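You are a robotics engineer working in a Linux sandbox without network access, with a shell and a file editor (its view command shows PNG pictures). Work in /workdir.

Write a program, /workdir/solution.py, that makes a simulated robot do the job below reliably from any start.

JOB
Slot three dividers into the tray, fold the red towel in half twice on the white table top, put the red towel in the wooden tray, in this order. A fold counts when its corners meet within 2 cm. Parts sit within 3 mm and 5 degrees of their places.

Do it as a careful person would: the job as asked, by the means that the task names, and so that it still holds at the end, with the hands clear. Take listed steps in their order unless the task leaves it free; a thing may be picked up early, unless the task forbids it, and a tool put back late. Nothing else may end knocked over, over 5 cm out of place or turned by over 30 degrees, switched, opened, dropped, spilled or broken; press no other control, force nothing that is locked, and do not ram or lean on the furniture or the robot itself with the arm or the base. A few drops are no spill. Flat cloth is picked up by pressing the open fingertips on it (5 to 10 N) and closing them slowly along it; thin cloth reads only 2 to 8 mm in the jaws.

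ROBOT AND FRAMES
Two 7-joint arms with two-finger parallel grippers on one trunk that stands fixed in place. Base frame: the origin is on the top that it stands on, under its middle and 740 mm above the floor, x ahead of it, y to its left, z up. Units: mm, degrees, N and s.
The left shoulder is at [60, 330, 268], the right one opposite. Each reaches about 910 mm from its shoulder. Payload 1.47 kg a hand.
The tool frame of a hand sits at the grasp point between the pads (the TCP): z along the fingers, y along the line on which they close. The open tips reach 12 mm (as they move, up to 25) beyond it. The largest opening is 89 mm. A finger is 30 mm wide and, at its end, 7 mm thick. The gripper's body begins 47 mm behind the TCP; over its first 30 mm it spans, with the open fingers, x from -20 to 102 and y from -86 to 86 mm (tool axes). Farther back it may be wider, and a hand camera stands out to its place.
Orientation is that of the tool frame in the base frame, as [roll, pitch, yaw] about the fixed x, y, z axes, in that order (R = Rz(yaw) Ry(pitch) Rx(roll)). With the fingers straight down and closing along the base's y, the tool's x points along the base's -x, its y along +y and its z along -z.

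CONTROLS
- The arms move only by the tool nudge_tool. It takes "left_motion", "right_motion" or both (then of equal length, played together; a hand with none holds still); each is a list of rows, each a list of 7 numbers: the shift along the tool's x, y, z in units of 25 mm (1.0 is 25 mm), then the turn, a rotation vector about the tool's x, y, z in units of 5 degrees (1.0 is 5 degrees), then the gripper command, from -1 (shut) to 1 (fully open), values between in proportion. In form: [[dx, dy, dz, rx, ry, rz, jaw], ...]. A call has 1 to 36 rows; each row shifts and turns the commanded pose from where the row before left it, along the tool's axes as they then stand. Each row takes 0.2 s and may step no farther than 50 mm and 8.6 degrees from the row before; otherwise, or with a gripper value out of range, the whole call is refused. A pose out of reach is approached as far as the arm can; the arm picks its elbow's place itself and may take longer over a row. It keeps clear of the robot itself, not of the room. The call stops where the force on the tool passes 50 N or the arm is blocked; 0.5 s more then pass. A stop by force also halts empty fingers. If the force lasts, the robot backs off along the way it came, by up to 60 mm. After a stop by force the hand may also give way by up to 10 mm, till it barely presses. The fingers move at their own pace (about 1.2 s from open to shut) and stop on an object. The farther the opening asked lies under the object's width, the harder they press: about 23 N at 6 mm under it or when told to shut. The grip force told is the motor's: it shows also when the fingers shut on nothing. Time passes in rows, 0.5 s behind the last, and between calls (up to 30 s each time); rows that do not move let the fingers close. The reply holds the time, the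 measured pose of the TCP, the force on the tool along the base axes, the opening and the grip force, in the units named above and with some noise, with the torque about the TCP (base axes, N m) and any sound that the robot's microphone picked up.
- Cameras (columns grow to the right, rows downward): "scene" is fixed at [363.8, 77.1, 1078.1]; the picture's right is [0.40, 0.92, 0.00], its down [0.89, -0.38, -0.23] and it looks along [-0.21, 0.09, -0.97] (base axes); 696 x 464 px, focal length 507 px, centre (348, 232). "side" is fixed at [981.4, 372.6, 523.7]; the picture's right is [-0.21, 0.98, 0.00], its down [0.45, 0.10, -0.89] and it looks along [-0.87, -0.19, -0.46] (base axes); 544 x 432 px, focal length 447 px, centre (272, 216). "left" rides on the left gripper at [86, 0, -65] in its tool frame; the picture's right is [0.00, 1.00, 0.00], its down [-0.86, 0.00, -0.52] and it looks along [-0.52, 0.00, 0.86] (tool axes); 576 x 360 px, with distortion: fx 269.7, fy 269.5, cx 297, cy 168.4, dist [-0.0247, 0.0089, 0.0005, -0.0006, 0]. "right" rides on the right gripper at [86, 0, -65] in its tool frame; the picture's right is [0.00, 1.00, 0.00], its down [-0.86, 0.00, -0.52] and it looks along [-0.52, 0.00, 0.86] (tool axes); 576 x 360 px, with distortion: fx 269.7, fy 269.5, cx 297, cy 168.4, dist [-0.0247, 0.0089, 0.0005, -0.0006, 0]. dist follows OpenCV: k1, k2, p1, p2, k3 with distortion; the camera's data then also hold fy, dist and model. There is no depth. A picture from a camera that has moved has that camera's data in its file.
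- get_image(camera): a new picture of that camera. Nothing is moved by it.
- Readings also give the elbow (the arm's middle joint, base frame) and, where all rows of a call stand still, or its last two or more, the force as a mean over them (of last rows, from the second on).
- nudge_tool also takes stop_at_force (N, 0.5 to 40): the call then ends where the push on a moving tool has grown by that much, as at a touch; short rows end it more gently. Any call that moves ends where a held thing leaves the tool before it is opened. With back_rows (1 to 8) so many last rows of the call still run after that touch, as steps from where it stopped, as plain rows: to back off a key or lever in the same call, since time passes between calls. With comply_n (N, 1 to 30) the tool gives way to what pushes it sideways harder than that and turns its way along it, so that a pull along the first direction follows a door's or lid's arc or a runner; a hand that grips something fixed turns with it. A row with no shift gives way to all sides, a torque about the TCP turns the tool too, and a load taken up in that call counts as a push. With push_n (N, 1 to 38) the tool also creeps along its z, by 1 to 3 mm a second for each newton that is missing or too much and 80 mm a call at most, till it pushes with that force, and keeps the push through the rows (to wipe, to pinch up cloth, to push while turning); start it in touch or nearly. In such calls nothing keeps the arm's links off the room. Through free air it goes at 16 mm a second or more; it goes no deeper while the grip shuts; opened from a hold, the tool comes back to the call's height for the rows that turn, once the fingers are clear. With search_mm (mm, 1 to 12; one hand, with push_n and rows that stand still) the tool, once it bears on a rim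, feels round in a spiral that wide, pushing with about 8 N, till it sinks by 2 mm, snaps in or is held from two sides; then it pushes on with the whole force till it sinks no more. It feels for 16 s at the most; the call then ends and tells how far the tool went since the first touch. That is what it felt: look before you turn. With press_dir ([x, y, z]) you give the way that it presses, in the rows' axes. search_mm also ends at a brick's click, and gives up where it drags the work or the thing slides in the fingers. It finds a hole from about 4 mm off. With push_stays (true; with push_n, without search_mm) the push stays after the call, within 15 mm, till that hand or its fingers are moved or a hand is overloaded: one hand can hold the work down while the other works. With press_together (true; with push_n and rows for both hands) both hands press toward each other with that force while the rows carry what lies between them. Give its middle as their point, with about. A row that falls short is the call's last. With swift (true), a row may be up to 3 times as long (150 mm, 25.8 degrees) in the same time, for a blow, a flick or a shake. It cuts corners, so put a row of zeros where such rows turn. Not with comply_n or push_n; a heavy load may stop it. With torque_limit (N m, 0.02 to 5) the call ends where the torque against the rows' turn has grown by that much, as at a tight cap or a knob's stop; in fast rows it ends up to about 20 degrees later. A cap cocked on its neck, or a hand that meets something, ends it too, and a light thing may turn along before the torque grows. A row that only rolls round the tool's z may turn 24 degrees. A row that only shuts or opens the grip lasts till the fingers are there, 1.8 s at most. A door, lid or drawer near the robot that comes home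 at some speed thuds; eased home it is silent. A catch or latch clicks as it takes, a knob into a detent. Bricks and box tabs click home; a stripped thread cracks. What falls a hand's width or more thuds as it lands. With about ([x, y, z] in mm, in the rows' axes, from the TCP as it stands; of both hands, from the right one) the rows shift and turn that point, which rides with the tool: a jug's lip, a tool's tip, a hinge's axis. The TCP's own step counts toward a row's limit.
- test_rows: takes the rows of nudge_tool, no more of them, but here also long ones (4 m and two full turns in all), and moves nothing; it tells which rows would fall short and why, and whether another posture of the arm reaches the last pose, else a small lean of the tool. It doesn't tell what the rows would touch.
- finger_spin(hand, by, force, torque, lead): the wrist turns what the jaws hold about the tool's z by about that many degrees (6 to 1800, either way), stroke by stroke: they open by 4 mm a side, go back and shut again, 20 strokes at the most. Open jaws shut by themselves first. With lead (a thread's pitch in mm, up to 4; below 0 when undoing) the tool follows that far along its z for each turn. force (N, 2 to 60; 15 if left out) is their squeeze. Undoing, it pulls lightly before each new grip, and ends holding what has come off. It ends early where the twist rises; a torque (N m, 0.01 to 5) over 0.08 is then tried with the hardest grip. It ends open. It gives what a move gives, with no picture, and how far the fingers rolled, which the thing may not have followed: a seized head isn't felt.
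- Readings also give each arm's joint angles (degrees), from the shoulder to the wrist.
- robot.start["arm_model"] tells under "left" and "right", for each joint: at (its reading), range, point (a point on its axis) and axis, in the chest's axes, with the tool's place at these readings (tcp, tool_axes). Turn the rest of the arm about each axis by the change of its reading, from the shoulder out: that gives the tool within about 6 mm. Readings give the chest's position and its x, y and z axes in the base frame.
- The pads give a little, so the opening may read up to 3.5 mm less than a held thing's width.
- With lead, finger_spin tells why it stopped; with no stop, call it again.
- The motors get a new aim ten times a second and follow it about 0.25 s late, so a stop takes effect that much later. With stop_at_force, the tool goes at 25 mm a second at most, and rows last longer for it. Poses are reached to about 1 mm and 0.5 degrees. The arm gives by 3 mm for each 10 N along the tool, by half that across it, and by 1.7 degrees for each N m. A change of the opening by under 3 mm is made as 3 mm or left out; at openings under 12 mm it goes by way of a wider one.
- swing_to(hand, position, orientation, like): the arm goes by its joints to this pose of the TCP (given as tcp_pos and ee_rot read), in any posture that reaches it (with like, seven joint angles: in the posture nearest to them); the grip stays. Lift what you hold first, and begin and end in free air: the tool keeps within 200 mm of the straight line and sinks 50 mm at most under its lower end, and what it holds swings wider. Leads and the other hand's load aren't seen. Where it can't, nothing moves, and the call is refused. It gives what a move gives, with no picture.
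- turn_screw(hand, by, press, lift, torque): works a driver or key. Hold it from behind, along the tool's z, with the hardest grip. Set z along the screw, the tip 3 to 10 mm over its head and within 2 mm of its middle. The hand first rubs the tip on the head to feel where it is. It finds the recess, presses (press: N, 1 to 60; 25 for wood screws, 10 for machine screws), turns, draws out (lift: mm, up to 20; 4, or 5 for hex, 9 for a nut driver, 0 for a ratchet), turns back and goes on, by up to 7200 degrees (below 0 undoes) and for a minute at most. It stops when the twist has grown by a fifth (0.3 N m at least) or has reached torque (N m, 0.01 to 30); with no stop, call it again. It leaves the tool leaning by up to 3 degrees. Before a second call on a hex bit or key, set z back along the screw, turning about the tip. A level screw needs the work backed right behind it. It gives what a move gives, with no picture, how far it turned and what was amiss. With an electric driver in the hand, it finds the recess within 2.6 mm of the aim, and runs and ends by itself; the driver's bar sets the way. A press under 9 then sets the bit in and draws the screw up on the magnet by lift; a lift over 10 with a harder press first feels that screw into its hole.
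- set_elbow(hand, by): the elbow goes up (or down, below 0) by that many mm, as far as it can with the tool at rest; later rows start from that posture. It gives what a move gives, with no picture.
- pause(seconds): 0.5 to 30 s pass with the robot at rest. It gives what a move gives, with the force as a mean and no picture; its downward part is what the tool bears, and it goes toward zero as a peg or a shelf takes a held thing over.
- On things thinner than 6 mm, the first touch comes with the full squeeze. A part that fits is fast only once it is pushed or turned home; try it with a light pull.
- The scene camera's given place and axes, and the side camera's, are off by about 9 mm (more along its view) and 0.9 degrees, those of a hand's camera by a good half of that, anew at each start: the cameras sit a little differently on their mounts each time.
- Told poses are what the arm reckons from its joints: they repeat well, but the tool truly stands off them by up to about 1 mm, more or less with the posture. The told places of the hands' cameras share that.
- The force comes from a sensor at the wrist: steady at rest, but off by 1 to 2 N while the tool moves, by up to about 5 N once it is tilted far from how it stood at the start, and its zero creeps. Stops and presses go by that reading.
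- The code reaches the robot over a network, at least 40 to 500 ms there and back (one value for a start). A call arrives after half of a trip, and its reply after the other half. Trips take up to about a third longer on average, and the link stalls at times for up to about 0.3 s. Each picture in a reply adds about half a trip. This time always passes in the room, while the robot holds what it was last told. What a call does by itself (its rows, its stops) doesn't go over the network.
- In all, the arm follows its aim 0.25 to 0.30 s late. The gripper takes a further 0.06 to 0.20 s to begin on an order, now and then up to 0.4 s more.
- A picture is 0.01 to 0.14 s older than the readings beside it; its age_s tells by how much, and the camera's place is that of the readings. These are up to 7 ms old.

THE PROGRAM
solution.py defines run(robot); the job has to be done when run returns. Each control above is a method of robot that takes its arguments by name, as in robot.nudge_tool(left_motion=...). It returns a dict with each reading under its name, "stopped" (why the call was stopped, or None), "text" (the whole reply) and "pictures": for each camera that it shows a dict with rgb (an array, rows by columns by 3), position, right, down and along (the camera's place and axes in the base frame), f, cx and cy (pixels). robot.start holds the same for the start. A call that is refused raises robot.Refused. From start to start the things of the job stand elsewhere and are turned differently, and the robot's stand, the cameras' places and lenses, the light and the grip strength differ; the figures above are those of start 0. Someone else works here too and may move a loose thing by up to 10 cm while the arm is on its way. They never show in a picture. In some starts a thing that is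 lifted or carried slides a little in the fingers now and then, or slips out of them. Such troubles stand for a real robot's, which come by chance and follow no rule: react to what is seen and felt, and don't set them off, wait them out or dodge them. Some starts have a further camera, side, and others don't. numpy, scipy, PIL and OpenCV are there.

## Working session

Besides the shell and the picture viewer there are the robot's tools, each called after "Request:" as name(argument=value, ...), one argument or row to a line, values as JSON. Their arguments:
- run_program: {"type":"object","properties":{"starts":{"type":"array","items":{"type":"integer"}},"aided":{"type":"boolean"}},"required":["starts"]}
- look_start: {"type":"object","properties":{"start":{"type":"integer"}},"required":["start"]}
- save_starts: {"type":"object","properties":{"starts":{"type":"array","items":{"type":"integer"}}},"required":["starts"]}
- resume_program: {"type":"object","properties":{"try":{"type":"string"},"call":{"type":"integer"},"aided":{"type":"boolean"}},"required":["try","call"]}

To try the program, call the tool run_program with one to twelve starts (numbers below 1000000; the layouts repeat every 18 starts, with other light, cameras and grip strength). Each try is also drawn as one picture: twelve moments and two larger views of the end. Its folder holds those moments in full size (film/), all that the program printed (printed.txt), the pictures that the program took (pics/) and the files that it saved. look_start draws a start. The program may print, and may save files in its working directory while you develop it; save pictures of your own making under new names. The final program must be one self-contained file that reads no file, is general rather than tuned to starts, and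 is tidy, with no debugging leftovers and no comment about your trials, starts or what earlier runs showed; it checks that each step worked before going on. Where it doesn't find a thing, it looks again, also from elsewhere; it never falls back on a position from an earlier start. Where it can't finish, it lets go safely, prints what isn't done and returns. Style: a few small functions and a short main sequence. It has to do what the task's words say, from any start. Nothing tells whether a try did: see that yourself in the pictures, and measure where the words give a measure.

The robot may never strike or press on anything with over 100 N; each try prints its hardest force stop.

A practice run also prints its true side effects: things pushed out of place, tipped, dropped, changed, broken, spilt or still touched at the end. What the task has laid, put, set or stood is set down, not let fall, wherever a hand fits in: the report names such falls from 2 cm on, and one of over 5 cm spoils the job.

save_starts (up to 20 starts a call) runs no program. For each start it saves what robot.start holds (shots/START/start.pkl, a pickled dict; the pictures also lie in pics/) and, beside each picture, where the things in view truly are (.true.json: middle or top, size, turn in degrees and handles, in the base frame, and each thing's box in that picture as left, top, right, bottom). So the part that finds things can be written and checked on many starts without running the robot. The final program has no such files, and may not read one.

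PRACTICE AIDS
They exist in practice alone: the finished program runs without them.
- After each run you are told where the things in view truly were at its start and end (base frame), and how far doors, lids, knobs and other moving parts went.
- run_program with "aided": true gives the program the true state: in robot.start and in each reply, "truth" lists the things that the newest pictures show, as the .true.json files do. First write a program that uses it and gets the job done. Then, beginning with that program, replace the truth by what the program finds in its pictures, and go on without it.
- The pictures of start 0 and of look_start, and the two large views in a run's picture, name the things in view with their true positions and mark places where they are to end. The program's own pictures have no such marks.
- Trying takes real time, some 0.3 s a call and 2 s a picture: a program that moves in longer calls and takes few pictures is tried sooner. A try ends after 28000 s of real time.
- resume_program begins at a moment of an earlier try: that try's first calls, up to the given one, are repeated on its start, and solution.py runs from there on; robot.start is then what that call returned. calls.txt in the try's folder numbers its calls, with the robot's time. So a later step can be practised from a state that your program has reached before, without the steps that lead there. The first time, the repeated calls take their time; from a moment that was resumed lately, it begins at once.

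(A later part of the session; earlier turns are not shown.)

View /workdir/view/a.png

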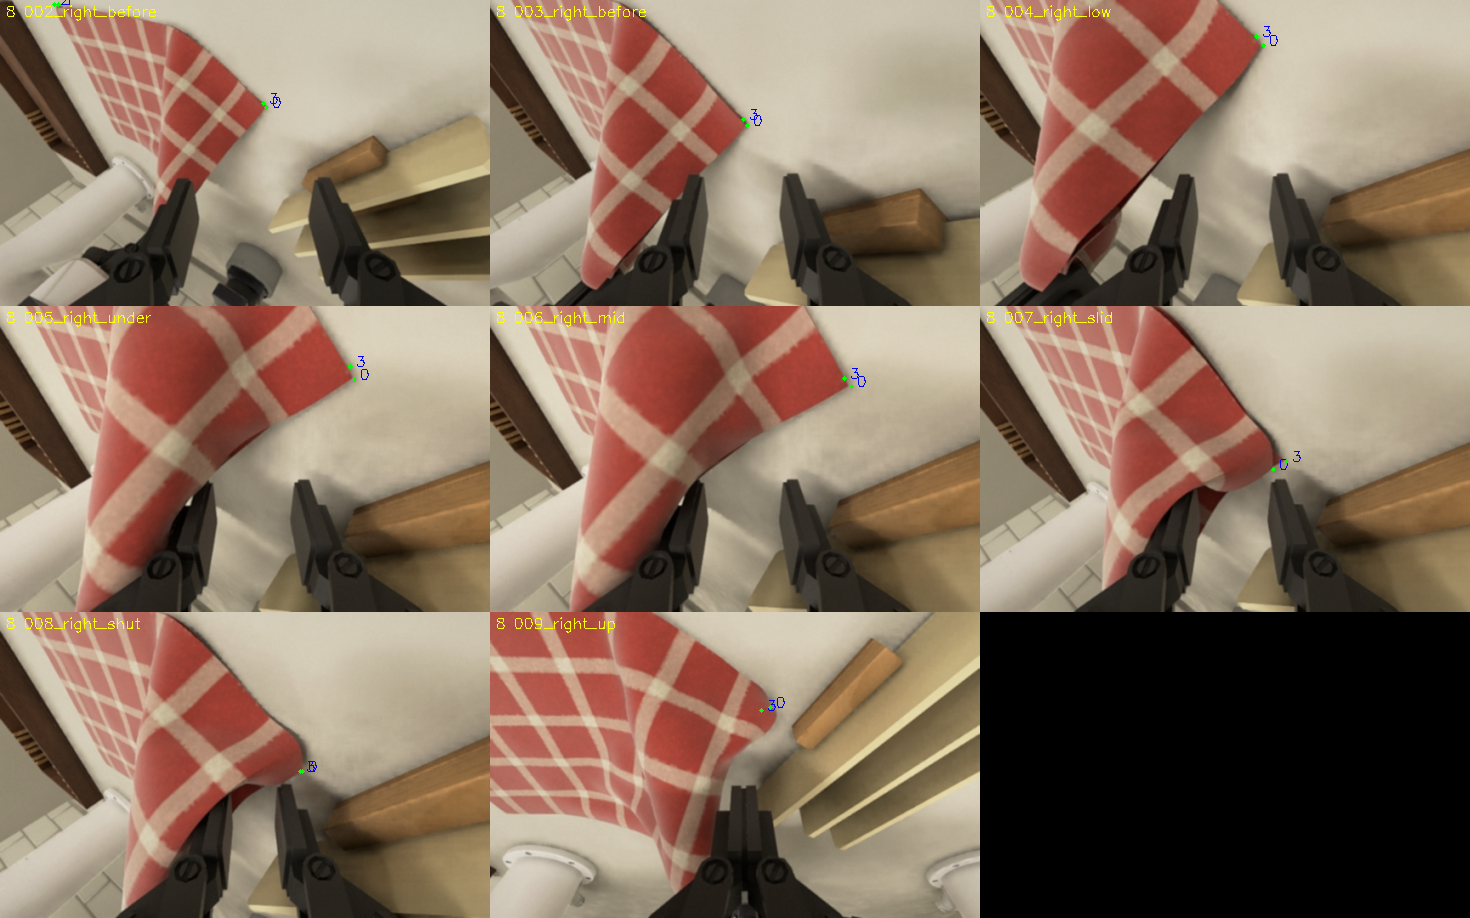

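```bash
cd /workdir; wc -l dev/*.py; cat dev/mk.sh; cat dev/lib1.py
```

```text
    28 dev/base.py
   151 dev/cam.py
    61 dev/dbg.py
   222 dev/div.py
    97 dev/dv.py
    15 dev/e1.py
    69 dev/e10.py
    24 dev/e11.py
    20 dev/e12.py
    16 dev/e13.py
    13 dev/e14.py
    16 dev/e15.py
    14 dev/e2.py
    23 dev/e3.py
    20 dev/e4.py
    14 dev/e5.py
    30 dev/e6.py
    21 dev/e7.py
    56 dev/e8.py
    14 dev/e9.py
    23 dev/geo.py
     8 dev/l7.py
     9 dev/lg.py
    63 dev/lib0.py
   222 dev/lib1.py
   155 dev/lib1_old.py
    16 dev/mont.py
    12 dev/oc.py
    14 dev/ov.py
    17 dev/ov2.py
    12 dev/sv.py
    16 dev/t1.py
     8 dev/t10.py
    15 dev/t11.py
    15 dev/t12.py
     4 dev/t13.py
    20 dev/t14.py
     7 dev/t15.py
     6 dev/t16.py
    69 dev/t2.py
    43 dev/t3.py
    23 dev/t4.py
    14 dev/t5.py
    31 dev/t6.py
    16 dev/t7.py
     9 dev/t8.py
    13 dev/t9.py
    21 dev/tc.py
   344 dev/tow.py
   110 dev/tow0.py
   270 dev/tow1.py
   246 dev/tow2.py
   136 dev/tv.py
    88 dev/tv_old.py
    72 dev/vis0.py
    86 dev/vis1.py
    25 dev/x1.py
    37 dev/x10.py
    16 dev/x11.py
    20 dev/x12.py
    16 dev/x13.py
    19 dev/x14.py
     6 dev/x15.py
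     9 dev/x16.py
    19 dev/x2.py
    23 dev/x3.py
    46 dev/x4.py
    14 dev/x5.py
    27 dev/x6.py
     7 dev/x7.py
    19 dev/x8.py
    25 dev/x9.py
    31 dev/xf.py
    23 dev/xl.py
    36 dev/xp.py
    60 dev/xr.py
    65 dev/xr2.py
    24 dev/xs.py
     8 dev/zz.py
  3732 total
#!/bin/bash
cd /workdir; cat dev/lib1.py dev/cam.py dev/tv.py dev/dv.py dev/dbg.py $(for f in "$@"; do echo dev/$f.py; done) > solution.py; python3 -m py_compile solution.py && python3 -m pyflakes solution.py 2>/dev/null | grep undefined
from collections import namedtuple
from functools import cached_property
from itertools import chain, product

import numpy as np
import cv2
from scipy.ndimage import gaussian_filter1d, map_coordinates, minimum_filter1d
from scipy.optimize import least_squares
from scipy.spatial.transform import Rotation

HANDS = ('left', 'right')
SHOULDER = {'left': np.array([60., 330.]), 'right': np.array([60., -330.])}
OTHER = {'left': 'right', 'right': 'left'}
SIDE = {'left': 1, 'right': -1}
OPEN = 89.


class Setback(Exception):
    """A step that didn't work out."""


def need(condition, otherwise):
    if not condition:
        raise Setback(otherwise)


def wrap(angle, period=360.):
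    return (angle + period / 2) % period - period / 2


def heading_near(line, heading):
    """Of a line's two ways, the one nearer to a heading."""
    return heading + wrap(line - heading, 180)


def bearing(v):
    return np.degrees(np.arctan2(v[1], v[0]))


def unit(angle):
    return np.array([np.cos(np.radians(angle)), np.sin(np.radians(angle))])


def quadrant(angle):
    """A way and the way to its left, as columns."""
    return unit(angle + np.array([0, 90]))


def attitude(heading, pitch=0., roll=0.):
    """Tool axes: fingers down, camera side toward `heading`, fingers swung that way by `pitch` and to its left by `roll`."""
    return Rotation.from_euler('ZXY', [heading, 180 + roll, pitch], degrees=True).as_matrix()


def angles_of(axes):
    heading, roll, pitch = Rotation.from_matrix(axes @ attitude(0)).as_euler('ZXY', degrees=True)
    return np.array([heading, -pitch, roll])


def full(pose):
    return np.r_[pose, 0., 0.][:6]


def lean(hand, point):
    """Outward tilt of the tool for points that an upright tool doesn't reach."""
    v = point[:2] - SHOULDER[hand]
    beyond = max(0., np.hypot(np.hypot(*v) - 76, point[2] - 22) - 625)
    within = max(0., np.interp(point[2], [40, 160], [215, 290]) - np.hypot(*v)) * min(1., 1.3 * unit(bearing(v))[0] ** 2)
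    return Rotation.from_rotvec(np.r_[unit(bearing(v) - 90), 0] * (.28 * beyond - .2 * within), degrees=True).as_matrix()


def tool_axes(hand, pose):
    return lean(hand, pose) @ attitude(*pose[3:])


def pose_of(hand, point, axes):
    return np.r_[point, angles_of(lean(hand, point).T @ axes)]


class Rig:
    def __init__(self, robot):
        self.robot, self.state = robot, robot.start
        self.jaw = {hand: OPEN for hand in HANDS}
        self.mount = {}

    def call(self, name, **args):
        reply = getattr(self.robot, name)(**args)
        if 't' in reply:
            self.state = reply
        return reply

    def read(self, hand, what):
        return np.array(self.state[f'{hand}_{what}'], float)

    def holds(self, hand):
        return self.jaw[hand] == 0 and self.read(hand, 'gripper_width') > .45

    def holders(self):
        return [hand for hand in HANDS if self.holds(hand)]

    def axes(self, hand):
        return Rotation.from_euler('xyz', self.read(hand, 'ee_rot'), degrees=True).as_matrix()

    def pose(self, hand):
        """[x, y, z, heading, pitch, roll]"""
        return pose_of(hand, self.read(hand, 'tcp_pos'), self.axes(hand))

    def polar(self, hand, pose):
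        v = pose[:2] - SHOULDER[hand]
        return np.array([np.hypot(*v), bearing(v), pose[2], wrap(pose[3] - bearing(v)), *pose[4:]])

    def path(self, hand, goal, arc, n):
        a, b = self.polar(hand, self.pose(hand)), self.polar(hand, goal)
        s = np.linspace(0, 1, n + 1)[:, None]
        q = a + (b - a) * s
        xy = SHOULDER[hand] + q[:, :1] * unit(q[:, 1]).T if arc else self.pose(hand)[:2] * (1 - s) + goal[:2] * s
        return np.c_[xy, q[:, 2], q[:, 1] + q[:, 3], q[:, 4:]]

    def follow(self, paths, **options):
        """Run the hands through lists of poses, in step."""
        frames = {hand: [(self.read(hand, 'tcp_pos'), self.axes(hand))] + [(pose[:3], tool_axes(hand, pose)) for pose in path]
                  for hand, path in paths.items()}
        legs = [[(q - p, R, Rotation.from_matrix(R.T @ Q).as_rotvec(degrees=True)) for (p, R), (q, Q) in zip(f, f[1:])]
                for f in frames.values()]
        rows = []
        for leg in zip(*legs):
            n = int(max(max(np.linalg.norm(shift) / 49, np.linalg.norm(spin) / 8.4) for shift, _, spin in leg)) + 1
            rows += [[np.r_[shift @ R @ turn(spin * i / n) / 25 / n, spin / 5 / n, 2 * self.jaw[hand] / OPEN - 1].tolist()
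                      for hand, (shift, R, spin) in zip(paths, leg)] for i in range(n)]
        for i in range(0, len(rows), 36):
            motions = {f'{hand}_motion': list(motion) for hand, motion in zip(paths, zip(*rows[i:i + 36]))}
            stopped = self.call('nudge_tool', **motions, **options)['stopped']
            if stopped:
                return stopped

    def move(self, goals, step=45., arc=False, **options):
        """Move hands to their goals together, straight or round their shoulders; tells whether they got there."""
        goals = {hand: full(goal) for hand, goal in goals.items()}
        for _ in range(3):
            legs = np.concatenate([np.diff(self.path(hand, goal, arc, 20), axis=0) for hand, goal in goals.items()])
            n = int(20 * max(np.linalg.norm(legs[:, :3], axis=1).max() / step, np.abs(legs[:, 3:]).sum(1).max() / 7.5)) + 1
            holding = self.holders()
            stopped = self.follow({hand: self.path(hand, goal, arc, n)[1:] for hand, goal in goals.items()}, **options)
            if not stopped or 'left the tool' not in stopped or self.holders() != holding:
                break
        return not stopped and all(np.linalg.norm(self.pose(hand)[:3] - goal[:3]) < 15 for hand, goal in goals.items())

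    def shift(self, hand, z, step=30., **options):
        pose = self.pose(hand)
        pose[2] = z
        return self.move({hand: pose}, step, **options)

    def posture(self, hand, pose):
        """Joint angles for a pose, with the elbow in the upright plane through the shoulder."""
        model = self.robot.start['arm_model'][hand]
        points, axes = np.array(model['point']), np.array(model['axis'])
        target = pose[:3] - self.robot.start['chest position']

        def miss(free):
            turns = Rotation.from_rotvec(axes * (np.insert(free, 2, 0) - model['at'])[:, None], degrees=True).as_matrix()
            p, R = np.array(model['tcp']), np.array(model['tool_axes']).T
            for point, turn in zip(points[::-1], turns[::-1]):
                p, R = point + turn @ (p - point), turn @ R
            return np.r_[p - target, 100 * (R - tool_axes(hand, pose)).ravel()]

        sign = -axes[0, 2]
        _, azimuth, _, twist = self.polar(hand, pose)[:4]
        return np.insert(least_squares(miss, [-sign * azimuth, -10, 130, 0, 60, sign * twist]).x, 2, 0)

    def swing(self, hand, goal, spin=0.):
        """Go to a pose by the joints, or straight in from the free middle; `spin` turns the shoulder under an upright upper arm."""
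        def reached(pose):
            angles = Rotation.from_matrix(tool_axes(hand, pose)).as_euler('xyz', degrees=True)
            like = self.posture(hand, pose) + spin * np.array([1, 0, -1, 0, 0, 0, 0])
            try:
                return self.call('swing_to', hand=hand, position=pose[:3].tolist(), orientation=angles.tolist(), like=like.tolist())
            except self.robot.Refused as e:
                log('REFUSED', hand, pose, e) #D
                return None

        goal = full(goal)
        sweep = abs(self.polar(hand, goal)[1] - self.polar(hand, self.pose(hand))[1])
        if not all(map(reached, self.path(hand, goal, True, int(sweep // 70) + 1)[1:])):
            if goal[1] * SIDE[hand] < 0:
                reached(np.r_[270, .35 * goal[1], max(goal[2], 170), goal[3:]])
            self.move({hand: goal}, arc=goal[1] * SIDE[hand] > 0, stop_at_force=10)

    def grip(self, openings, rows=1, drift=(0., 0.), roll=0., **options):
        """Set the jaws, while the hands shift by `drift` on the level and the fingers swing that way by `roll`."""
        motions = {}
        for hand, opening in openings.items():
            shift = np.r_[drift, 0] @ self.axes(hand) / 25 / rows
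            steps = np.linspace(self.jaw[hand], opening, rows + 1)[1:]
            motions[f'{hand}_motion'] = [np.r_[shift, roll * np.sign(shift[1]) / 5 / rows, 0, 0, 2 * s / OPEN - 1].tolist() for s in steps]
            self.jaw[hand] = opening
        return self.call('nudge_tool', **motions, **options)['stopped']

    def calibrate(self):
        """Park the hands and find out how their cameras sit."""
        for hand in sorted(HANDS, key=lambda hand: -SIDE[hand] * self.pose(hand)[1]):
            self.park(hand)
            self.mount[hand] = find_mount([shot['pictures'][hand] for shot in (self.robot.start, self.call('get_image', camera=hand))])[0]

    def picture(self, hand):
        data = self.call('get_image', camera=hand)['pictures'][hand]
        tool, mount = np.array([data['right'], data['down'], data['along']]).T @ LENS_AXES, self.mount[hand]
        return Picture(data, self.read(hand, 'tcp_pos') + tool @ (LENS_AT + mount[:3]), LENS_AXES @ (tool @ turn(mount[3:])).T)

    def look(self, hand, spot, height, heading=0., pitch=12.):
        """Picture from `height` above `spot`, between the open fingers."""
        if self.jaw[hand] != OPEN:
            self.grip({hand: OPEN})
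        self.swing(hand, [*(np.r_[spot[:2], height] - attitude(heading, pitch) @ LENS_AT), heading, pitch])
        return self.picture(hand)

    def park(self, hand):
        self.swing(hand, [*(SHOULDER[hand] + 300 * unit(30 * SIDE[hand])), 400, 0, 10])

    def stand_clear(self, hand):
        """Park with the upper arm upright, which leaves the most room beside the arm's foot."""
        pose = [*(SHOULDER[hand] + 460 * unit(20 * SIDE[hand])), 440, 20 * SIDE[hand]]
        if np.linalg.norm(self.pose(hand)[:3] - pose[:3]) > 10:
            self.swing(hand, pose, 85 * SIDE[hand])
```

```bash
cd /workdir; cat dev/tow.py
```

```text
# ---------------------------------------------------------------- handling the towel
# `side` is 1 where the tray stands on the left and -1 where it stands on the right.
MIDDLE = 150.       # of the free part of the table, toward the tray


def abreast(x, middle, span, z, splay=85.):
    return {hand: [x, middle + SIDE[hand] * span / 2, z, SIDE[hand] * splay] for hand in HANDS}


def carry(rig, waypoints, step=14.):
    """Move the hands that hold the towel through waypoints."""
    for goals in waypoints:
        need(rig.move(goals, step) and all(map(rig.holds, goals)), 'the towel slipped or was out of reach')


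def pinch(rig, spots, span, force, toward=(0., 0.), roll=0., most=OPEN):
    """Press open fingertips on the cloth and close them along it; `spots` gives x, y, heading and maybe pitch for each hand."""
    def at(z):
        return {hand: np.r_[spot[:2], z, np.r_[spot[2:], 0][:2], roll * np.dot(toward, unit(spot[2] + 90))] for hand, spot in spots.items()}

    for hand in spots:
        rig.jaw[hand] = span
        rig.swing(hand, at(120)[hand])
    need(rig.move(at(48), 25), 'the hand did not reach the towel')
    rig.move(at(8), 4, stop_at_force=4)
    rig.grip(dict.fromkeys(spots, span), 4, push_n=force)
    if rig.grip(dict.fromkeys(spots, 0), 13, np.multiply(toward, span / 2 - 2), 1.3 * roll, push_n=force):
        rig.grip(dict.fromkeys(spots, 0), 3, push_n=force)
    show(rig, 'closed') #D
    for _ in range(3):
        jammed = [hand for hand in spots if rig.read(hand, 'gripper_width') > most]
        if jammed:
            rig.move({hand: rig.pose(hand) + [0, 0, 3, 0, 0, 0] for hand in jammed})
            rig.grip(dict.fromkeys(jammed, 23), 3, np.multiply(toward, 6))
            rig.grip(dict.fromkeys(jammed, 23), 3, push_n=force)
            rig.grip(dict.fromkeys(jammed, 0), 6, np.multiply(toward, -5), push_n=force)
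            show(rig, 'again') #D
    rig.move({hand: np.r_[rig.pose(hand)[:2], pose[2:5]] for hand, pose in at(48).items()}, 8)
    show(rig, 'pinched') #D
    return all(map(rig.holds, spots))


def stretch(rig, middle, span, most, height):
    """Lift the towel with both hands and part them until it is taut; gives their distance."""
    def pull():
        return (rig.read('right', 'wrist_force')[1] - rig.read('left', 'wrist_force')[1]) / 2

    carry(rig, [abreast(350, middle, span, height)], 25)
    slack = pull()
    while span < most and pull() < slack + .8:
        span += 6
        carry(rig, [abreast(350, middle, span, height)])
    show(rig, f'taut {span}') #D
    return span - 6


def find_towel(rig, side):
    """A point well inside the towel, wherever it lies."""
    near, far = HANDS[::side]
    for hand, spot in ((near, [400, 150 * side]), (near, [330, 520 * side]), (far, [400, -250 * side])):
        rig.park(OTHER[hand])
        try:
            outline = np.float32(towel_outline(rig.look(hand, spot, 450), 12))
        except Setback:
            continue
        spots = [p for p in grid(np.arange(0, 560, 10), np.arange(-700, 700, 10)).reshape(-1, 2) if np.linalg.norm(p - SHOULDER[near]) > 210]
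        return max(spots, key=lambda p: cv2.pointPolygonTest(outline, p, True))
    raise Setback('the towel is not in view')


def take_up(rig, side):
    """Get the towel into one hand, from any state."""
    near, far = HANDS[::side]
    if len(rig.holders()) == 2:
        back = max(0, min(rig.pose(hand)[0] for hand in HANDS) - 320)
        rig.move({hand: rig.pose(hand) - np.eye(6)[0] * back for hand in HANDS}, 20)
        rig.grip({far: OPEN})
    for hand in (far, near):
        rig.shift(hand, max(180, rig.pose(hand)[2]))
    if rig.holders():
        return
    xy = find_towel(rig, side)
    heading = bearing(xy - SHOULDER[near])
    rig.park(far)
    rig.swing(near, [*xy, 130, heading])
    for z in (52, 42):
        rig.grip({near: 50})
        rig.move({near: [*xy, z, heading]}, 15)
        rig.grip({near: 0})
        show(rig, 'heap') #D
        if rig.holds(near):
            return
    need(pinch(rig, {near: [*xy, heading]}, 70, 8), 'the towel was not caught')


def hang(rig, hand, axis, twisted=0.):
    carry(rig, [{hand: [*axis, 690, bearing(axis - SHOULDER[hand]) + twisted, 20]}], 30)


def take_lowest(rig, hand, axis):
    """Take the lowest tip of the hanging towel between the pads; gives its height, or None."""
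    def view(heading, height):
        rig.swing(hand, [*(axis + 170 * unit(heading)), height, heading, -60])
        return rig.picture(hand)

    headings = SIDE[hand] * np.array([97, 76, 55])
    pic = view(headings[1], 360)
    rays = hanging_tips(pic)
    if not len(rays):
        return None
    height = pic.position[2] + rays[0, 2] / np.linalg.norm(rays[0, :2]) * np.linalg.norm(axis - pic.position[:2])
    for twisted in (65, -65, None):
        found = lowest_tip([view(heading, np.clip(height + 75, 260, 500)) for heading in headings], axis)
        log('lowest', found) #D
        if found:
            tip, widths = found[0], np.where(found[0][0] + 340 * unit(headings)[0] < 570, found[1], 99)
            if min(widths) < (33 if twisted == 65 else 48):
                break
        if twisted:
            hang(rig, OTHER[hand], axis, twisted * SIDE[hand])
            rig.call('pause', seconds=3.)
    if not found:
        return None
    heading = headings[np.argmin(widths)]
    rig.move({hand: [*(tip[:2] + 90 * unit(heading)), tip[2] + 10, heading, -90]})
    rig.move({hand: [*(tip[:2] + 5 * unit(heading)), tip[2] + 10, heading, -90]}, 25)
    rig.grip({hand: 0})
    rig.shift(hand, tip[2] + 40, 20)
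    show(rig, 'air') #D
    return tip[2] if rig.holds(hand) else None


def take_diagonal(rig, side):
    """Pass the towel from hand to hand by its lowest tip until two opposite corners are held."""
    axis = np.array([310, 70 * side])
    for _ in range(7):
        need(rig.holders(), 'the towel slipped')
        holder = rig.holders()[0]
        helper = OTHER[holder]
        rig.grip({helper: OPEN})
        rig.park(helper)
        rig.shift(holder, max(250, rig.pose(holder)[2]))
        hang(rig, holder, axis)
        height = take_lowest(rig, helper, axis)
        if height is None:
            continue
        length = 690 - height
        log('length', length) #D
        if length > 495:
            return
        rig.move(abreast(340, axis[1], length - 20, 450), 30)
        rig.move({holder: [340, axis[1] + SIDE[holder] * .35 * length, 450 - .3 * length, 85 * SIDE[holder]],
                  helper: [340, axis[1] - SIDE[holder] * .35 * length, 450 + .3 * length, 85 * SIDE[helper]]}, 30)
        if rig.holds(helper):
            rig.grip({holder: OPEN})
    raise Setback('two opposite corners were not caught')


def free_corner(rig, hand):
    """The tip that lies farthest out on the table beside a hand that holds the towel's diagonal, or None."""
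    x, y = rig.pose(hand)[:2]
    near = [tip for tip, _ in tips(towel_outline(rig.picture(hand))) if tip[0] > x + 40 and 110 < abs(tip[1] - y) < 265]
    return max(near, key=lambda tip: tip[0], default=None)


def take_edge(rig, side):
    """From the diagonal, lay a third corner out and take it, so that a short edge is held; gives each hand's corner."""
    middle = 140 * side
    span = stretch(rig, middle, 490, 545, 400)
    carry(rig, [abreast(x, middle, span, z) for x, z in ((545, 295), (300, 165), (260, 125))], 16)
    spots = {hand: spot for hand in HANDS if (spot := free_corner(rig, hand)) is not None}
    log('spots', spots) #D
    need(spots, 'no third corner lay free')
    keeper = max(spots, key=lambda hand: spots[hand][0])
    taker, spot = OTHER[keeper], spots[keeper]
    rig.move({taker: [215 + 45 * side * SIDE[taker], middle + SIDE[taker] * 175, 70, 85 * SIDE[taker]]}, 20)
    rig.grip({taker: 45})
    rig.shift(taker, 170)
    for opening, force, flaw in ((40, 7, 1.3), (46, 9, 1.7), (52, 10, 1.7)):
        corner = corner_near(rig.look(taker, spot + [10, 0], 240, 0, 15), spot, taker)
        log('corner', corner) #D
        need(corner.flaw < flaw, 'no third corner lay free')
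        spot, heading = corner.point, corner.inward + 180 + 45 * SIDE[taker]
        inset = np.array([20, 10 + opening / 2]) + .7 * max(0, corner.gap - 5)
        if pinch(rig, {taker: [*(spot + quadrant(heading) @ (inset * [-1, SIDE[taker]])), heading]}, opening, force):
            return {taker: corner.name, keeper: corner.name ^ 1}
    raise Setback('the third corner was not caught')


def let_go(rig, middle):
    rig.grip(dict.fromkeys(HANDS, 60))
    rig.move(abreast(280, middle, 420, 260, 45))


def lay_out(rig, middle):
    """Lay the towel, held by a short edge, flat on the table by drawing it backward."""
    carry(rig, [abreast(350, middle, 200, 200, 70)], 20)
    span = stretch(rig, middle, 240, 318, 480)
    need(span < 312, 'a long edge was taken for a short one')
    carry(rig, [abreast(555, middle, span, 455)])
    rig.call('pause', seconds=2.)
    carry(rig, [abreast(x, middle, span, z, 80) for x, z in ((335, 325), (270, 210), (190, 80))])
    let_go(rig, middle)


def front_end(rig, hand, middle):
    """How far ahead the laid towel reaches; a part that hangs over the table's edge is seen at 45 degrees, as if flat."""
    def front(pic):
        outline = towel_outline(pic)
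        return outline[np.abs(outline[:, 1] - middle) < 60, 0].max(initial=0)

    pic = rig.look(hand, [530, middle], 300, 0, 10)
    x = front(pic)
    beyond = pick(pic.colour[0], pic.project(lifted(grid([x + 20], middle + np.arange(-60, 60, 10)), 0)))
    log('front', x, np.median(beyond)) #D
    return front(rig.look(hand, [x + 155, middle], 115, 0, -25)) if np.median(beyond) < -.4 and x < 470 else x


def first_fold(rig, side, names):
    """Pinch the middles of both long edges, lift the towel so that its halves hang together, and lay it down."""
    near, far = HANDS[::side]
    middle, spots = MIDDLE * side, {}
    rig.park(far)
    centre = front_end(rig, near, middle) - LONG / 2
    rig.swing(near, abreast(280, middle, 420, 260, 45)[near])
    for hand in (near, far):
        guess, outward = np.array([centre, middle + SIDE[hand] * SHORT / 2]), 90 * SIDE[hand]
        found = stripe_at_edge(rig.look(hand, guess + 30 * unit(outward), 240, outward, 15), guess, outward)
        need(found, 'the towel did not lie flat')
        point, outward = found
        spots[hand], centre = [*(point - 22 * unit(outward) + [4 if names[hand] > 1 else -4, 0]), outward], point[0]
    need(pinch(rig, spots, 46, 8), 'the long edges were not caught')
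    span = stretch(rig, middle, 265, 300, 270)
    carry(rig, [abreast(515, middle, span, 250)])
    rig.call('pause', seconds=2.)
    truth(rig, 'double') #D
    carry(rig, [abreast(x, middle, span, z) for x, z in ((295, 130), (220, 40))])
    let_go(rig, middle)


def second_fold(rig, side):
    """Fold the doubled towel across in the same way; its open corner ends up ahead and toward the tray."""
    near, far = HANDS[::side]
    rig.park(far)
    centre, heading, size, filled = rectangle(towel_outline(rig.look(near, [400, MIDDLE * side], 340, 0, 8), 3))
    log('rect', centre, heading, size, filled) #D
    need(np.all(np.abs(size - [LONG / 2, SHORT + 5]) < [11, 18]) and filled > .95, 'the first fold was not true')
    span = size[0] - 20
    inner = centre - (size[0] / 2 - 12) * unit(heading)
    need(pinch(rig, {near: [*inner, heading + 180], far: [*(inner + span * unit(heading)), heading]}, OPEN, 8), 'the fold was not caught')

    def at(y, z, roll=0):
        return {near: [208, y * side, z, 180, 0, -roll * side], far: [208 + span, y * side, z, 0, 0, roll * side]}

    carry(rig, [at(MIDDLE, 210), at(195, 205)], 12)
    rig.call('pause', seconds=2.)
    truth(rig, 'fourfold') #D
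    carry(rig, [at(195, 175), at(95, 118, 10), at(30, 42, 25)], 10)
    rig.grip(dict.fromkeys(HANDS, 40), 4)
    rig.move(at(15, 110, 25), 12)
    rig.move(at(30, 220), 25)
    rig.park(far)


def touch(rig, hand, xy, heading):
    """Set the shut fingertips down lightly; gives the height of the TCP."""
    rig.swing(hand, [*xy, 100, heading])
    rig.grip({hand: 0})
    rig.move({hand: [*xy, 48, heading]}, 25)
    rig.move({hand: [*xy, 18, heading]}, 2.5, stop_at_force=2)
    show(rig, 'touch %.1f' % rig.pose(hand)[2]) #D
    return rig.pose(hand)[2]


def push_flush(rig, hand, corner, ways, short):
    """Push the layers flush at a corner, first across the towel and then along it."""
    z = None
    for way, other, depth in ((ways[:, 1], ways[:, 0], max(short[1], 0) + 16), (ways[:, 0], ways[:, 1], max(short[0], 0) + 10)):
        azimuth = bearing(corner - SHOULDER[hand])
        heading, start = azimuth + wrap(bearing(other) - azimuth, 180), corner + 15 * way - 13 * other
        z = z or touch(rig, hand, start, heading) + .4
        for out, up, step in ((0, 25, 25), (0, 0, 6), (-8 - depth, 0, 4), (0, 1, 6), (0, 25, 25)):
            rig.move({hand: [*(start + out * way), z + up, heading]}, step)
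        corner = corner - (depth - 5) * way
        truth(rig, 'pushed') #D


def rub_out(rig, hand, corner, ways, short):
    """Draw a top layer that falls short toward the corner, with hardly any pressure."""
    start, heading = corner - ways @ (short + 32), bearing(ways[:, 0])
    z = touch(rig, hand, start, heading) + 1.2
    rig.move({hand: [*start, z, heading]})
    rig.move({hand: [*(start + ways @ np.clip(2 * short - 5, 0, [12, 26])), z, heading]}, 4)
    rig.shift(hand, 70)


def square_up(rig, hand, corner, ways, name, floor):
    """Work the four corners together; those that lie hidden are met by the pushing finger, the others are seen."""
    flush = False
    for rounds in range(9):
        corner, short = corner_stack(rig.look(hand, corner + [10, 0], 240, 0, 15), ways, name, floor + 4)
        log('stack', corner, short) #D
        gap = np.linalg.norm(np.maximum(short, 0))
        if flush and gap < 10 + rounds * .8:
            return
        need(gap < 36, 'the corners of the fold lay apart')
        flush = gap < 9 or rounds % 3 == 2
        (push_flush if flush else rub_out)(rig, hand, corner, ways, short)
    raise Setback('the corners of the fold lay apart')


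def fold_towel(rig, side):
    """Fold the towel twice on the table; gives the names of the corners that lie on top and at the bottom."""
    near, far = HANDS[::side]
    take_up(rig, side)
    take_diagonal(rig, side)
    names = take_edge(rig, side)
    lay_out(rig, MIDDLE * side)
    first_fold(rig, side, names)
    second_fold(rig, side)
    square_up(rig, near, np.array([410, 150 * side]), np.diag([1., side]), 3 - names[near], 0)
    return 3 - names[near], 3 - names[far]


def stow_towel(rig, side, place, name):
    """Take the folded towel by its crease, sweep it over the tray's rim so that it trails flat, and lay it at `place`."""
    hand = HANDS[::side][0]
    centre, heading, size, _ = rectangle(towel_outline(rig.look(hand, [390, 90 * side], 300), 5))
    log('packet', centre, heading, size) #D
    spot = centre - (size[1] / 2 - 28) * unit(heading + 90 * side)
    need(pinch(rig, {hand: [*spot, heading]}, 72, 5), 'the folded towel was not caught')

    def at(across, z, roll):
        return {hand: [place[0], place[1] + across * side, z, 0, 0, -roll * side]}

    carry(rig, [{hand: [spot[0], spot[1] + 70 * side, 150, 0]}, {hand: [320, 250 * side, 230, 0]}, {hand: [290, 480 * side, 230, 0]}], 12)
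    truth(rig, 'hanging') #D
    carry(rig, [at(-95, 215, 30), at(-110, 170, 30), at(-20, 115, 30), at(45, 85, 30), at(72, 52, 25)], 9)
    truth(rig, 'laid') #D
    rig.grip({hand: 36}, 4)
    rig.move(at(85, 120, 25), 10)
    square_up(rig, hand, place + [107, -50 * side], np.diag([1., -side]), name, 6)
```

```bash
cd /workdir; cat dev/xr.py; echo ------; cat dev/xf.py; echo ------; cat dev/xs.py; echo -----; cat dev/x8.py; echo -----; cat dev/dbg.py; echo ----; cat dev/x15.py
```

```text
def outer_corner(outline, ways):
    way = outline @ ways
    tip = way[way.sum(1).argmax()]
    return ways @ np.percentile(way[np.linalg.norm(way - tip, axis=1) < 35], 85, axis=0)

def second_fold(rig, side, gather):
    near, far = HANDS[::side]
    out, inset, pitch = {near: -1, far: 1}, {near: 8, far: 44}, {near: 0, far: -10}
    outline = towel_outline(rig.look(near, [380, 80 * side], 300), 3)
    ends = {hand: outer_corner(outline, np.diag([out[hand], -side])) for hand in out}
    need(pinch(rig, {hand: [*(ends[hand] + [-inset[hand] * out[hand] + 4 * (hand == far), (gather / 2 - 4) * side]), 90 - 90 * out[hand], pitch[hand]] for hand in out}, gather + 8, 7, (0, side), 150 / (gather + 8), 7.5), 'missed')
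    rig.picture(far, 'pinched')
    span = rig.pose(far)[0] - rig.pose(near)[0]
    reach = ends[far][0] - rig.pose(far)[0]
    bite = np.mean([(rig.pose(hand)[1] - ends[hand][1]) * side for hand in out]); log('bite', bite)
    aim = {near: np.array([208., 190 * side]), far: np.array([208. + span, 190 * side])}

    def at(short, z, roll=0):
        return {hand: [*(aim[hand] - [0, short * side]), z, 90 - 90 * out[hand], pitch[hand], -roll * side * out[hand] * (1 if hand == far else .5)] for hand in out}

    carry(rig, [at(180, 105), at(200, 172), at(162, 145)])
    for short, z in ((100, 85),):
        carry(rig, [at(short, z)], 10)
        seen = {hand: outer_corner(towel_outline(rig.picture(hand)), np.diag([out[hand], side])) for hand in out}
        log('seen', seen)
        aim = {far: seen[far] - [reach, 0], near: np.array([seen[far][0] - reach - span, seen[near][1]])}
    carry(rig, [at(bite + 16, 58, 15), at(bite - 8, 38, 25)], 8)
    rig.picture(far, 'laid'); show(rig)
    rig.grip(dict.fromkeys(HANDS, 30), 3)
    rig.move(at(bite - 12, 85, 10), 10)
    rig.picture(far, 'off')
    rig.move(at(90, 220))
    rig.park(far)
    rig.look(near, [370, 110 * side], 250)

def stow(rig, side, place):
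    hand = HANDS[::side][0]
    centre, heading, size, _ = rectangle(towel_outline(rig.look(hand, [370, 110 * side], 300), 5))
    log('packet', centre, heading, size)
    spot = centre - (size[1] / 2 - 28) * unit(heading + 90 * side)
    need(pinch(rig, {hand: [*spot, heading + 180]}, 72, 6, unit(heading + 90 * side), 4.5), 'the folded towel was not caught')
    rig.picture(hand, 'spine')
    def at(xy, z, h): return {hand: [*xy, z, h]}
    mid = np.array([290., 150 * side])
    for a in (0, 30, 60, 90, 120, 150, 180):
        h = 180 * side + a * side
        carry(rig, [at(mid + [0, a / 3 * side] + (55 + a / 4) * unit(h + 90 * side), 55, h)], 14)
    rig.picture(hand, 'turned')
    carry(rig, [at([place[0], 390 * side], 100, 0), at([place[0], 470 * side], 100, 0)], 12)
    rig.picture(hand, 'rim')
    carry(rig, [at([place[0], 510 * side], 80, 0), at([place[0], 545 * side], 60, 0), at([place[0], 590 * side], 42, 0)], 10)
    rig.picture(hand, 'in')
    rig.grip({hand: 36}, 3)
    rig.move(at([place[0], 590 * side], 110, 0), 12)
    rig.look(hand, place + [40, 0], 280)

@guarded
def run(robot):
    rig = resumed(robot); rig.truth = robot.start.get('truth', [])
    second_fold(rig, 1, (30, 22)[variant() % 2])
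------
def outer_corner(outline, ways):
    way = outline @ ways
    tip = way[way.sum(1).argmax()]
    return ways @ np.percentile(way[np.linalg.norm(way - tip, axis=1) < 35], 85, axis=0)

@guarded
def run(robot):
    rig = resumed(robot); rig.truth = robot.start.get('truth', [])
    side = 1; near, far = HANDS[::side]
    v = variant()
    def corner():
        return np.array(things(rig, 'red towel')[0]['own_corners'])[[0, 3]].mean(0)
    outline = towel_outline(rig.look(near, [380, 80 * side], 300), 3)
    end = outer_corner(outline, np.diag([-1, -side]))
    if v == 0:
        need(pinch(rig, {near: [*(end + [8, 15 * side]), 180]}, 46, 7, (0, side), 3.3), 'missed')
    else:
        need(pinch(rig, {near: [*(end + [15, 15 * side]), 90 * side]}, 46, 7, (1, 0), 3.3), 'missed')
    p = rig.pose(near)
    rig.move({near: p + [25, 25 * side, 80, 0, 0, 0]}, 10); show(rig, 'lifted')
    rig.jaw[far] = 40
    rig.swing(far, [370, -60 * side, 130, 0, -10, 30 * side]); rig.picture(far, 'before')
    rig.move({far: [340, -40 * side, 60, 0, -10, 35 * side]}, 15); rig.picture(far, 'before')
    c = corner()
    def at(dx, dy, z): return {far: [c[0] + dx, c[1] + dy * side, z, 0, -10, 35 * side]}
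    rig.move(at(-85, -20, 42), 12); show(rig); rig.picture(far, 'low')
    rig.move(at(-85, 25, 42), 8); show(rig); rig.picture(far, 'under')
    rig.move(at(-55, 18, 43), 8); rig.picture(far, 'mid')
    rig.move(at(-22, 10, 45), 8); rig.picture(far, 'slid')
    rig.grip({far: 0}, 5); show(rig, 'shut'); rig.picture(far, 'shut')
    rig.move({far: [c[0] - 22, c[1] + 30 * side, 110, 0, -10, 0]}, 10); show(rig, 'up'); rig.picture(far, 'up')
------
@guarded
def run(robot):
    rig = resumed(robot); rig.truth = robot.start.get('truth', [])
    h = 'left'
    rig.jaw[h] = 0
    rig.swing(h, [365, 140, 100, 0]); rig.grip({h: 0})
    def corner():
        return np.array(things(rig, 'red towel')[0]['own_corners'])[3]
    def sweep(x, tip, y0, y1):
        rig.move({h: [x, y0, 70, 0]}, 25)
        rig.move({h: [x, y0, 25.5 + tip, 0]}, 14)
        rig.move({h: [x, y1, 25.5 + tip, 0]}, 6); rig.picture(h, 'end')
        rig.move({h: [x, y1, 70, 0]}, 14); rig.picture(h, 'lifted')
    sweep(365, 9, 150, 250)
    for dx, tip in ((-10, 7), (-28, 6), (-10, 4.5)):
        c = corner()
        sweep(c[0] + dx, tip, c[1] - 35, c[1] + 45)
    c = corner()
    rig.move({h: [c[0] - 22, c[1] - 8, 70, 0]}, 25)
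    rig.move({h: [c[0] - 22, c[1] - 8, 15, 0]}, 4, stop_at_force=4); rig.grip({h: 0}, 5, push_n=10); rig.picture(h, 'pressed')
    rig.shift(h, 70, 8); rig.picture(h, 'lifted')
    rig.grip({h: OPEN})
    rig.shift(h, 130)
    rig.swing(h, [330, 320, 110, -90, 30]); rig.picture(h, 'sideview')
-----
@guarded
def run(robot):
    rig = Rig(robot); rig.truth = robot.start['truth']
    side = (1 if START % 18 in (0, 3, 8, 9, 10, 13, 17) else -1)
    place = np.array([267, 550.]) if side > 0 else np.array([117, -600. if START % 18 == 16 else -550.])
    for hand in sorted(HANDS, key=lambda h: -SIDE[h] * rig.pose(h)[1]):
        rig.park(hand); rig.picture(hand, 'park')
    for attempt in range(3):
        log('ATTEMPT', attempt, rig.state['t'])
        try:
            top, bottom = fold_towel(rig, side); log('FOLDED', top, bottom); truth(rig, 'folded')
        except Setback as e:
            log('SETBACK', e); truth(rig, 'setback'); continue
        try:
            stow_towel(rig, side, place, bottom); log('STOWED')
        except Setback as e:
            log('SETBACK', e)
        break
    truth(rig, 'end')
-----


import pickle, json, time, sys
np.set_printoptions(precision=1, suppress=True, linewidth=200)
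_LOG = open('log.txt', 'w'); _N = [0]; _C = [0]
np.set_printoptions(legacy='1.25')
def log(*a): print(*a, file=_LOG, flush=True)
def things(rig, name): return [t for t in getattr(rig, 'truth', []) if t['name'] == name]
def tw(rig, tag=''):
    t = things(rig, 'red towel')
    log('  T', tag, 't', rig.state['t'], 'call', _C[0], t and (np.array(t[0]['own_corners']).astype(int).tolist(), t[0]['lies_open'], t[0]['top_z'], 'spread', int(np.linalg.norm(np.array(t[0]['own_corners'])[:, None] - t[0]['own_corners'], axis=2).max())))
_picture = Rig.picture
def _saved(rig, hand, tag=None):
    pic = _picture(rig, hand); _N[0] += 1
    f = sys._getframe(1)
    while f.f_code.co_name in ('look', 'view', 'survey', '<dictcomp>', '<listcomp>'): f = f.f_back
    tag = tag or f.f_code.co_name.replace('_', '')
    pickle.dump({**rig.state, 'pictures': {hand: pic.data}, 'truth': getattr(rig, 'truth', []), 'place': (pic.position, pic.axes)}, open(f'snap_{_N[0]:03d}_{hand}_{tag}.pkl', 'wb'))
    log('  P', _N[0], tag, 'call', _C[0]) if any(k in tag for k in ('tray', 'divider', 'lookouts')) else tw(rig, f'#{_N[0]} {tag}')
    return pic
Rig.picture = _saved
def show(rig, tag=''):
    log('  S', tag, 't', rig.state['t'], 'call', _C[0], *[f"| {h[0]} {rig.pose(h).round().astype(int)} F{rig.state[h+'_wrist_force']} w{rig.state[h+'_gripper_width']}" for h in HANDS], (rig.state['stopped'] or '')[:60])
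def resumed(robot):
    g = Rig(robot); start = int(__import__('os').getcwd().split('start')[-1])
    S0 = pickle.load(open(f'/workdir/shots/{start}/start.pkl', 'rb'))
    robot.start['arm_model'] = S0['arm_model']
    g.mount = {h: find_mount([S0['pictures'][h]])[0] for h in HANDS}
    g.jaw = {h: (0 if g.read(h, 'grasp_force') > 5 else float(g.read(h, 'gripper_width'))) for h in HANDS}
    return g
_call = Rig.call
def _logged(self, name, **args):
    _C[0] += 1
    r = _call(self, name, **args)
    if 'truth' in r: self.truth = r['truth']
    for h in HANDS:
        if h + '_elbow' in r and r[h + '_elbow'][0] < -160: log('ELBOW', name, h, r[h + '_elbow'], [int(v) for v in r[h + '_joint angles']])
    if r.get('stopped') and 'as was asked' not in r['stopped']: log('STOP', r.get('t'), r['stopped'][:150])
    for line in r.get('text', '').split('\n'):
        if ('short' in line or 'out of reach' in line) and name != 'get_image': log('SHORT', r.get('t'), line[:200])
    return r
Rig.call = _logged
def truth(g, tag):
    r = g.call('get_image', camera='scene'); _N[0] += 1
    pickle.dump({**g.state, **r}, open(f'snap_{_N[0]:03d}_scene_{tag}.pkl', 'wb'))
    tw(g, f'#{_N[0]} {tag}'); t = things(g, 'red towel')
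    return np.array(t[0]['own_corners']) if t else None
def guarded(f):
    def run(robot):
        try: f(robot)
        except Exception:
            import traceback; log(traceback.format_exc()[-1500:]); print('crashed')
    return run
START = int(__import__('os').getcwd().split('start')[-1]) if 'start' in __import__('os').getcwd() else -1
def variant():
    n = json.load(open('/workdir/dev/var.json')); json.dump(n + 1, open('/workdir/dev/var.json', 'w')); log('VARIANT', n)
    return n
def dv(rig, hand=None):
    for t in things(rig, 'tray divider') + [t for t in things(rig, 'wooden tray') if 'centre' in t]:
        if hand and t['name'] == 'tray divider' and t['centre'][2] < 60: continue
        log('   true', t['name'][:4], t['centre'], t['yaw'], t['tilt'], hand and t['name'] == 'tray divider' and rig.axes(hand).T @ (t['centre'] - rig.read(hand, 'tcp_pos')) or '' if False else (rig.axes(hand).T @ (t['centre'] - rig.read(hand, 'tcp_pos')) if hand else ''))
----
@guarded
def run(robot):
    rig = Rig(robot); rig.truth = robot.start.get('truth', [])
    rig.calibrate()
    tray = find_tray(rig); log('TRAY', tray)
    tray = slot_dividers(rig, tray); log('DONE', tray, rig.state['t'])
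```

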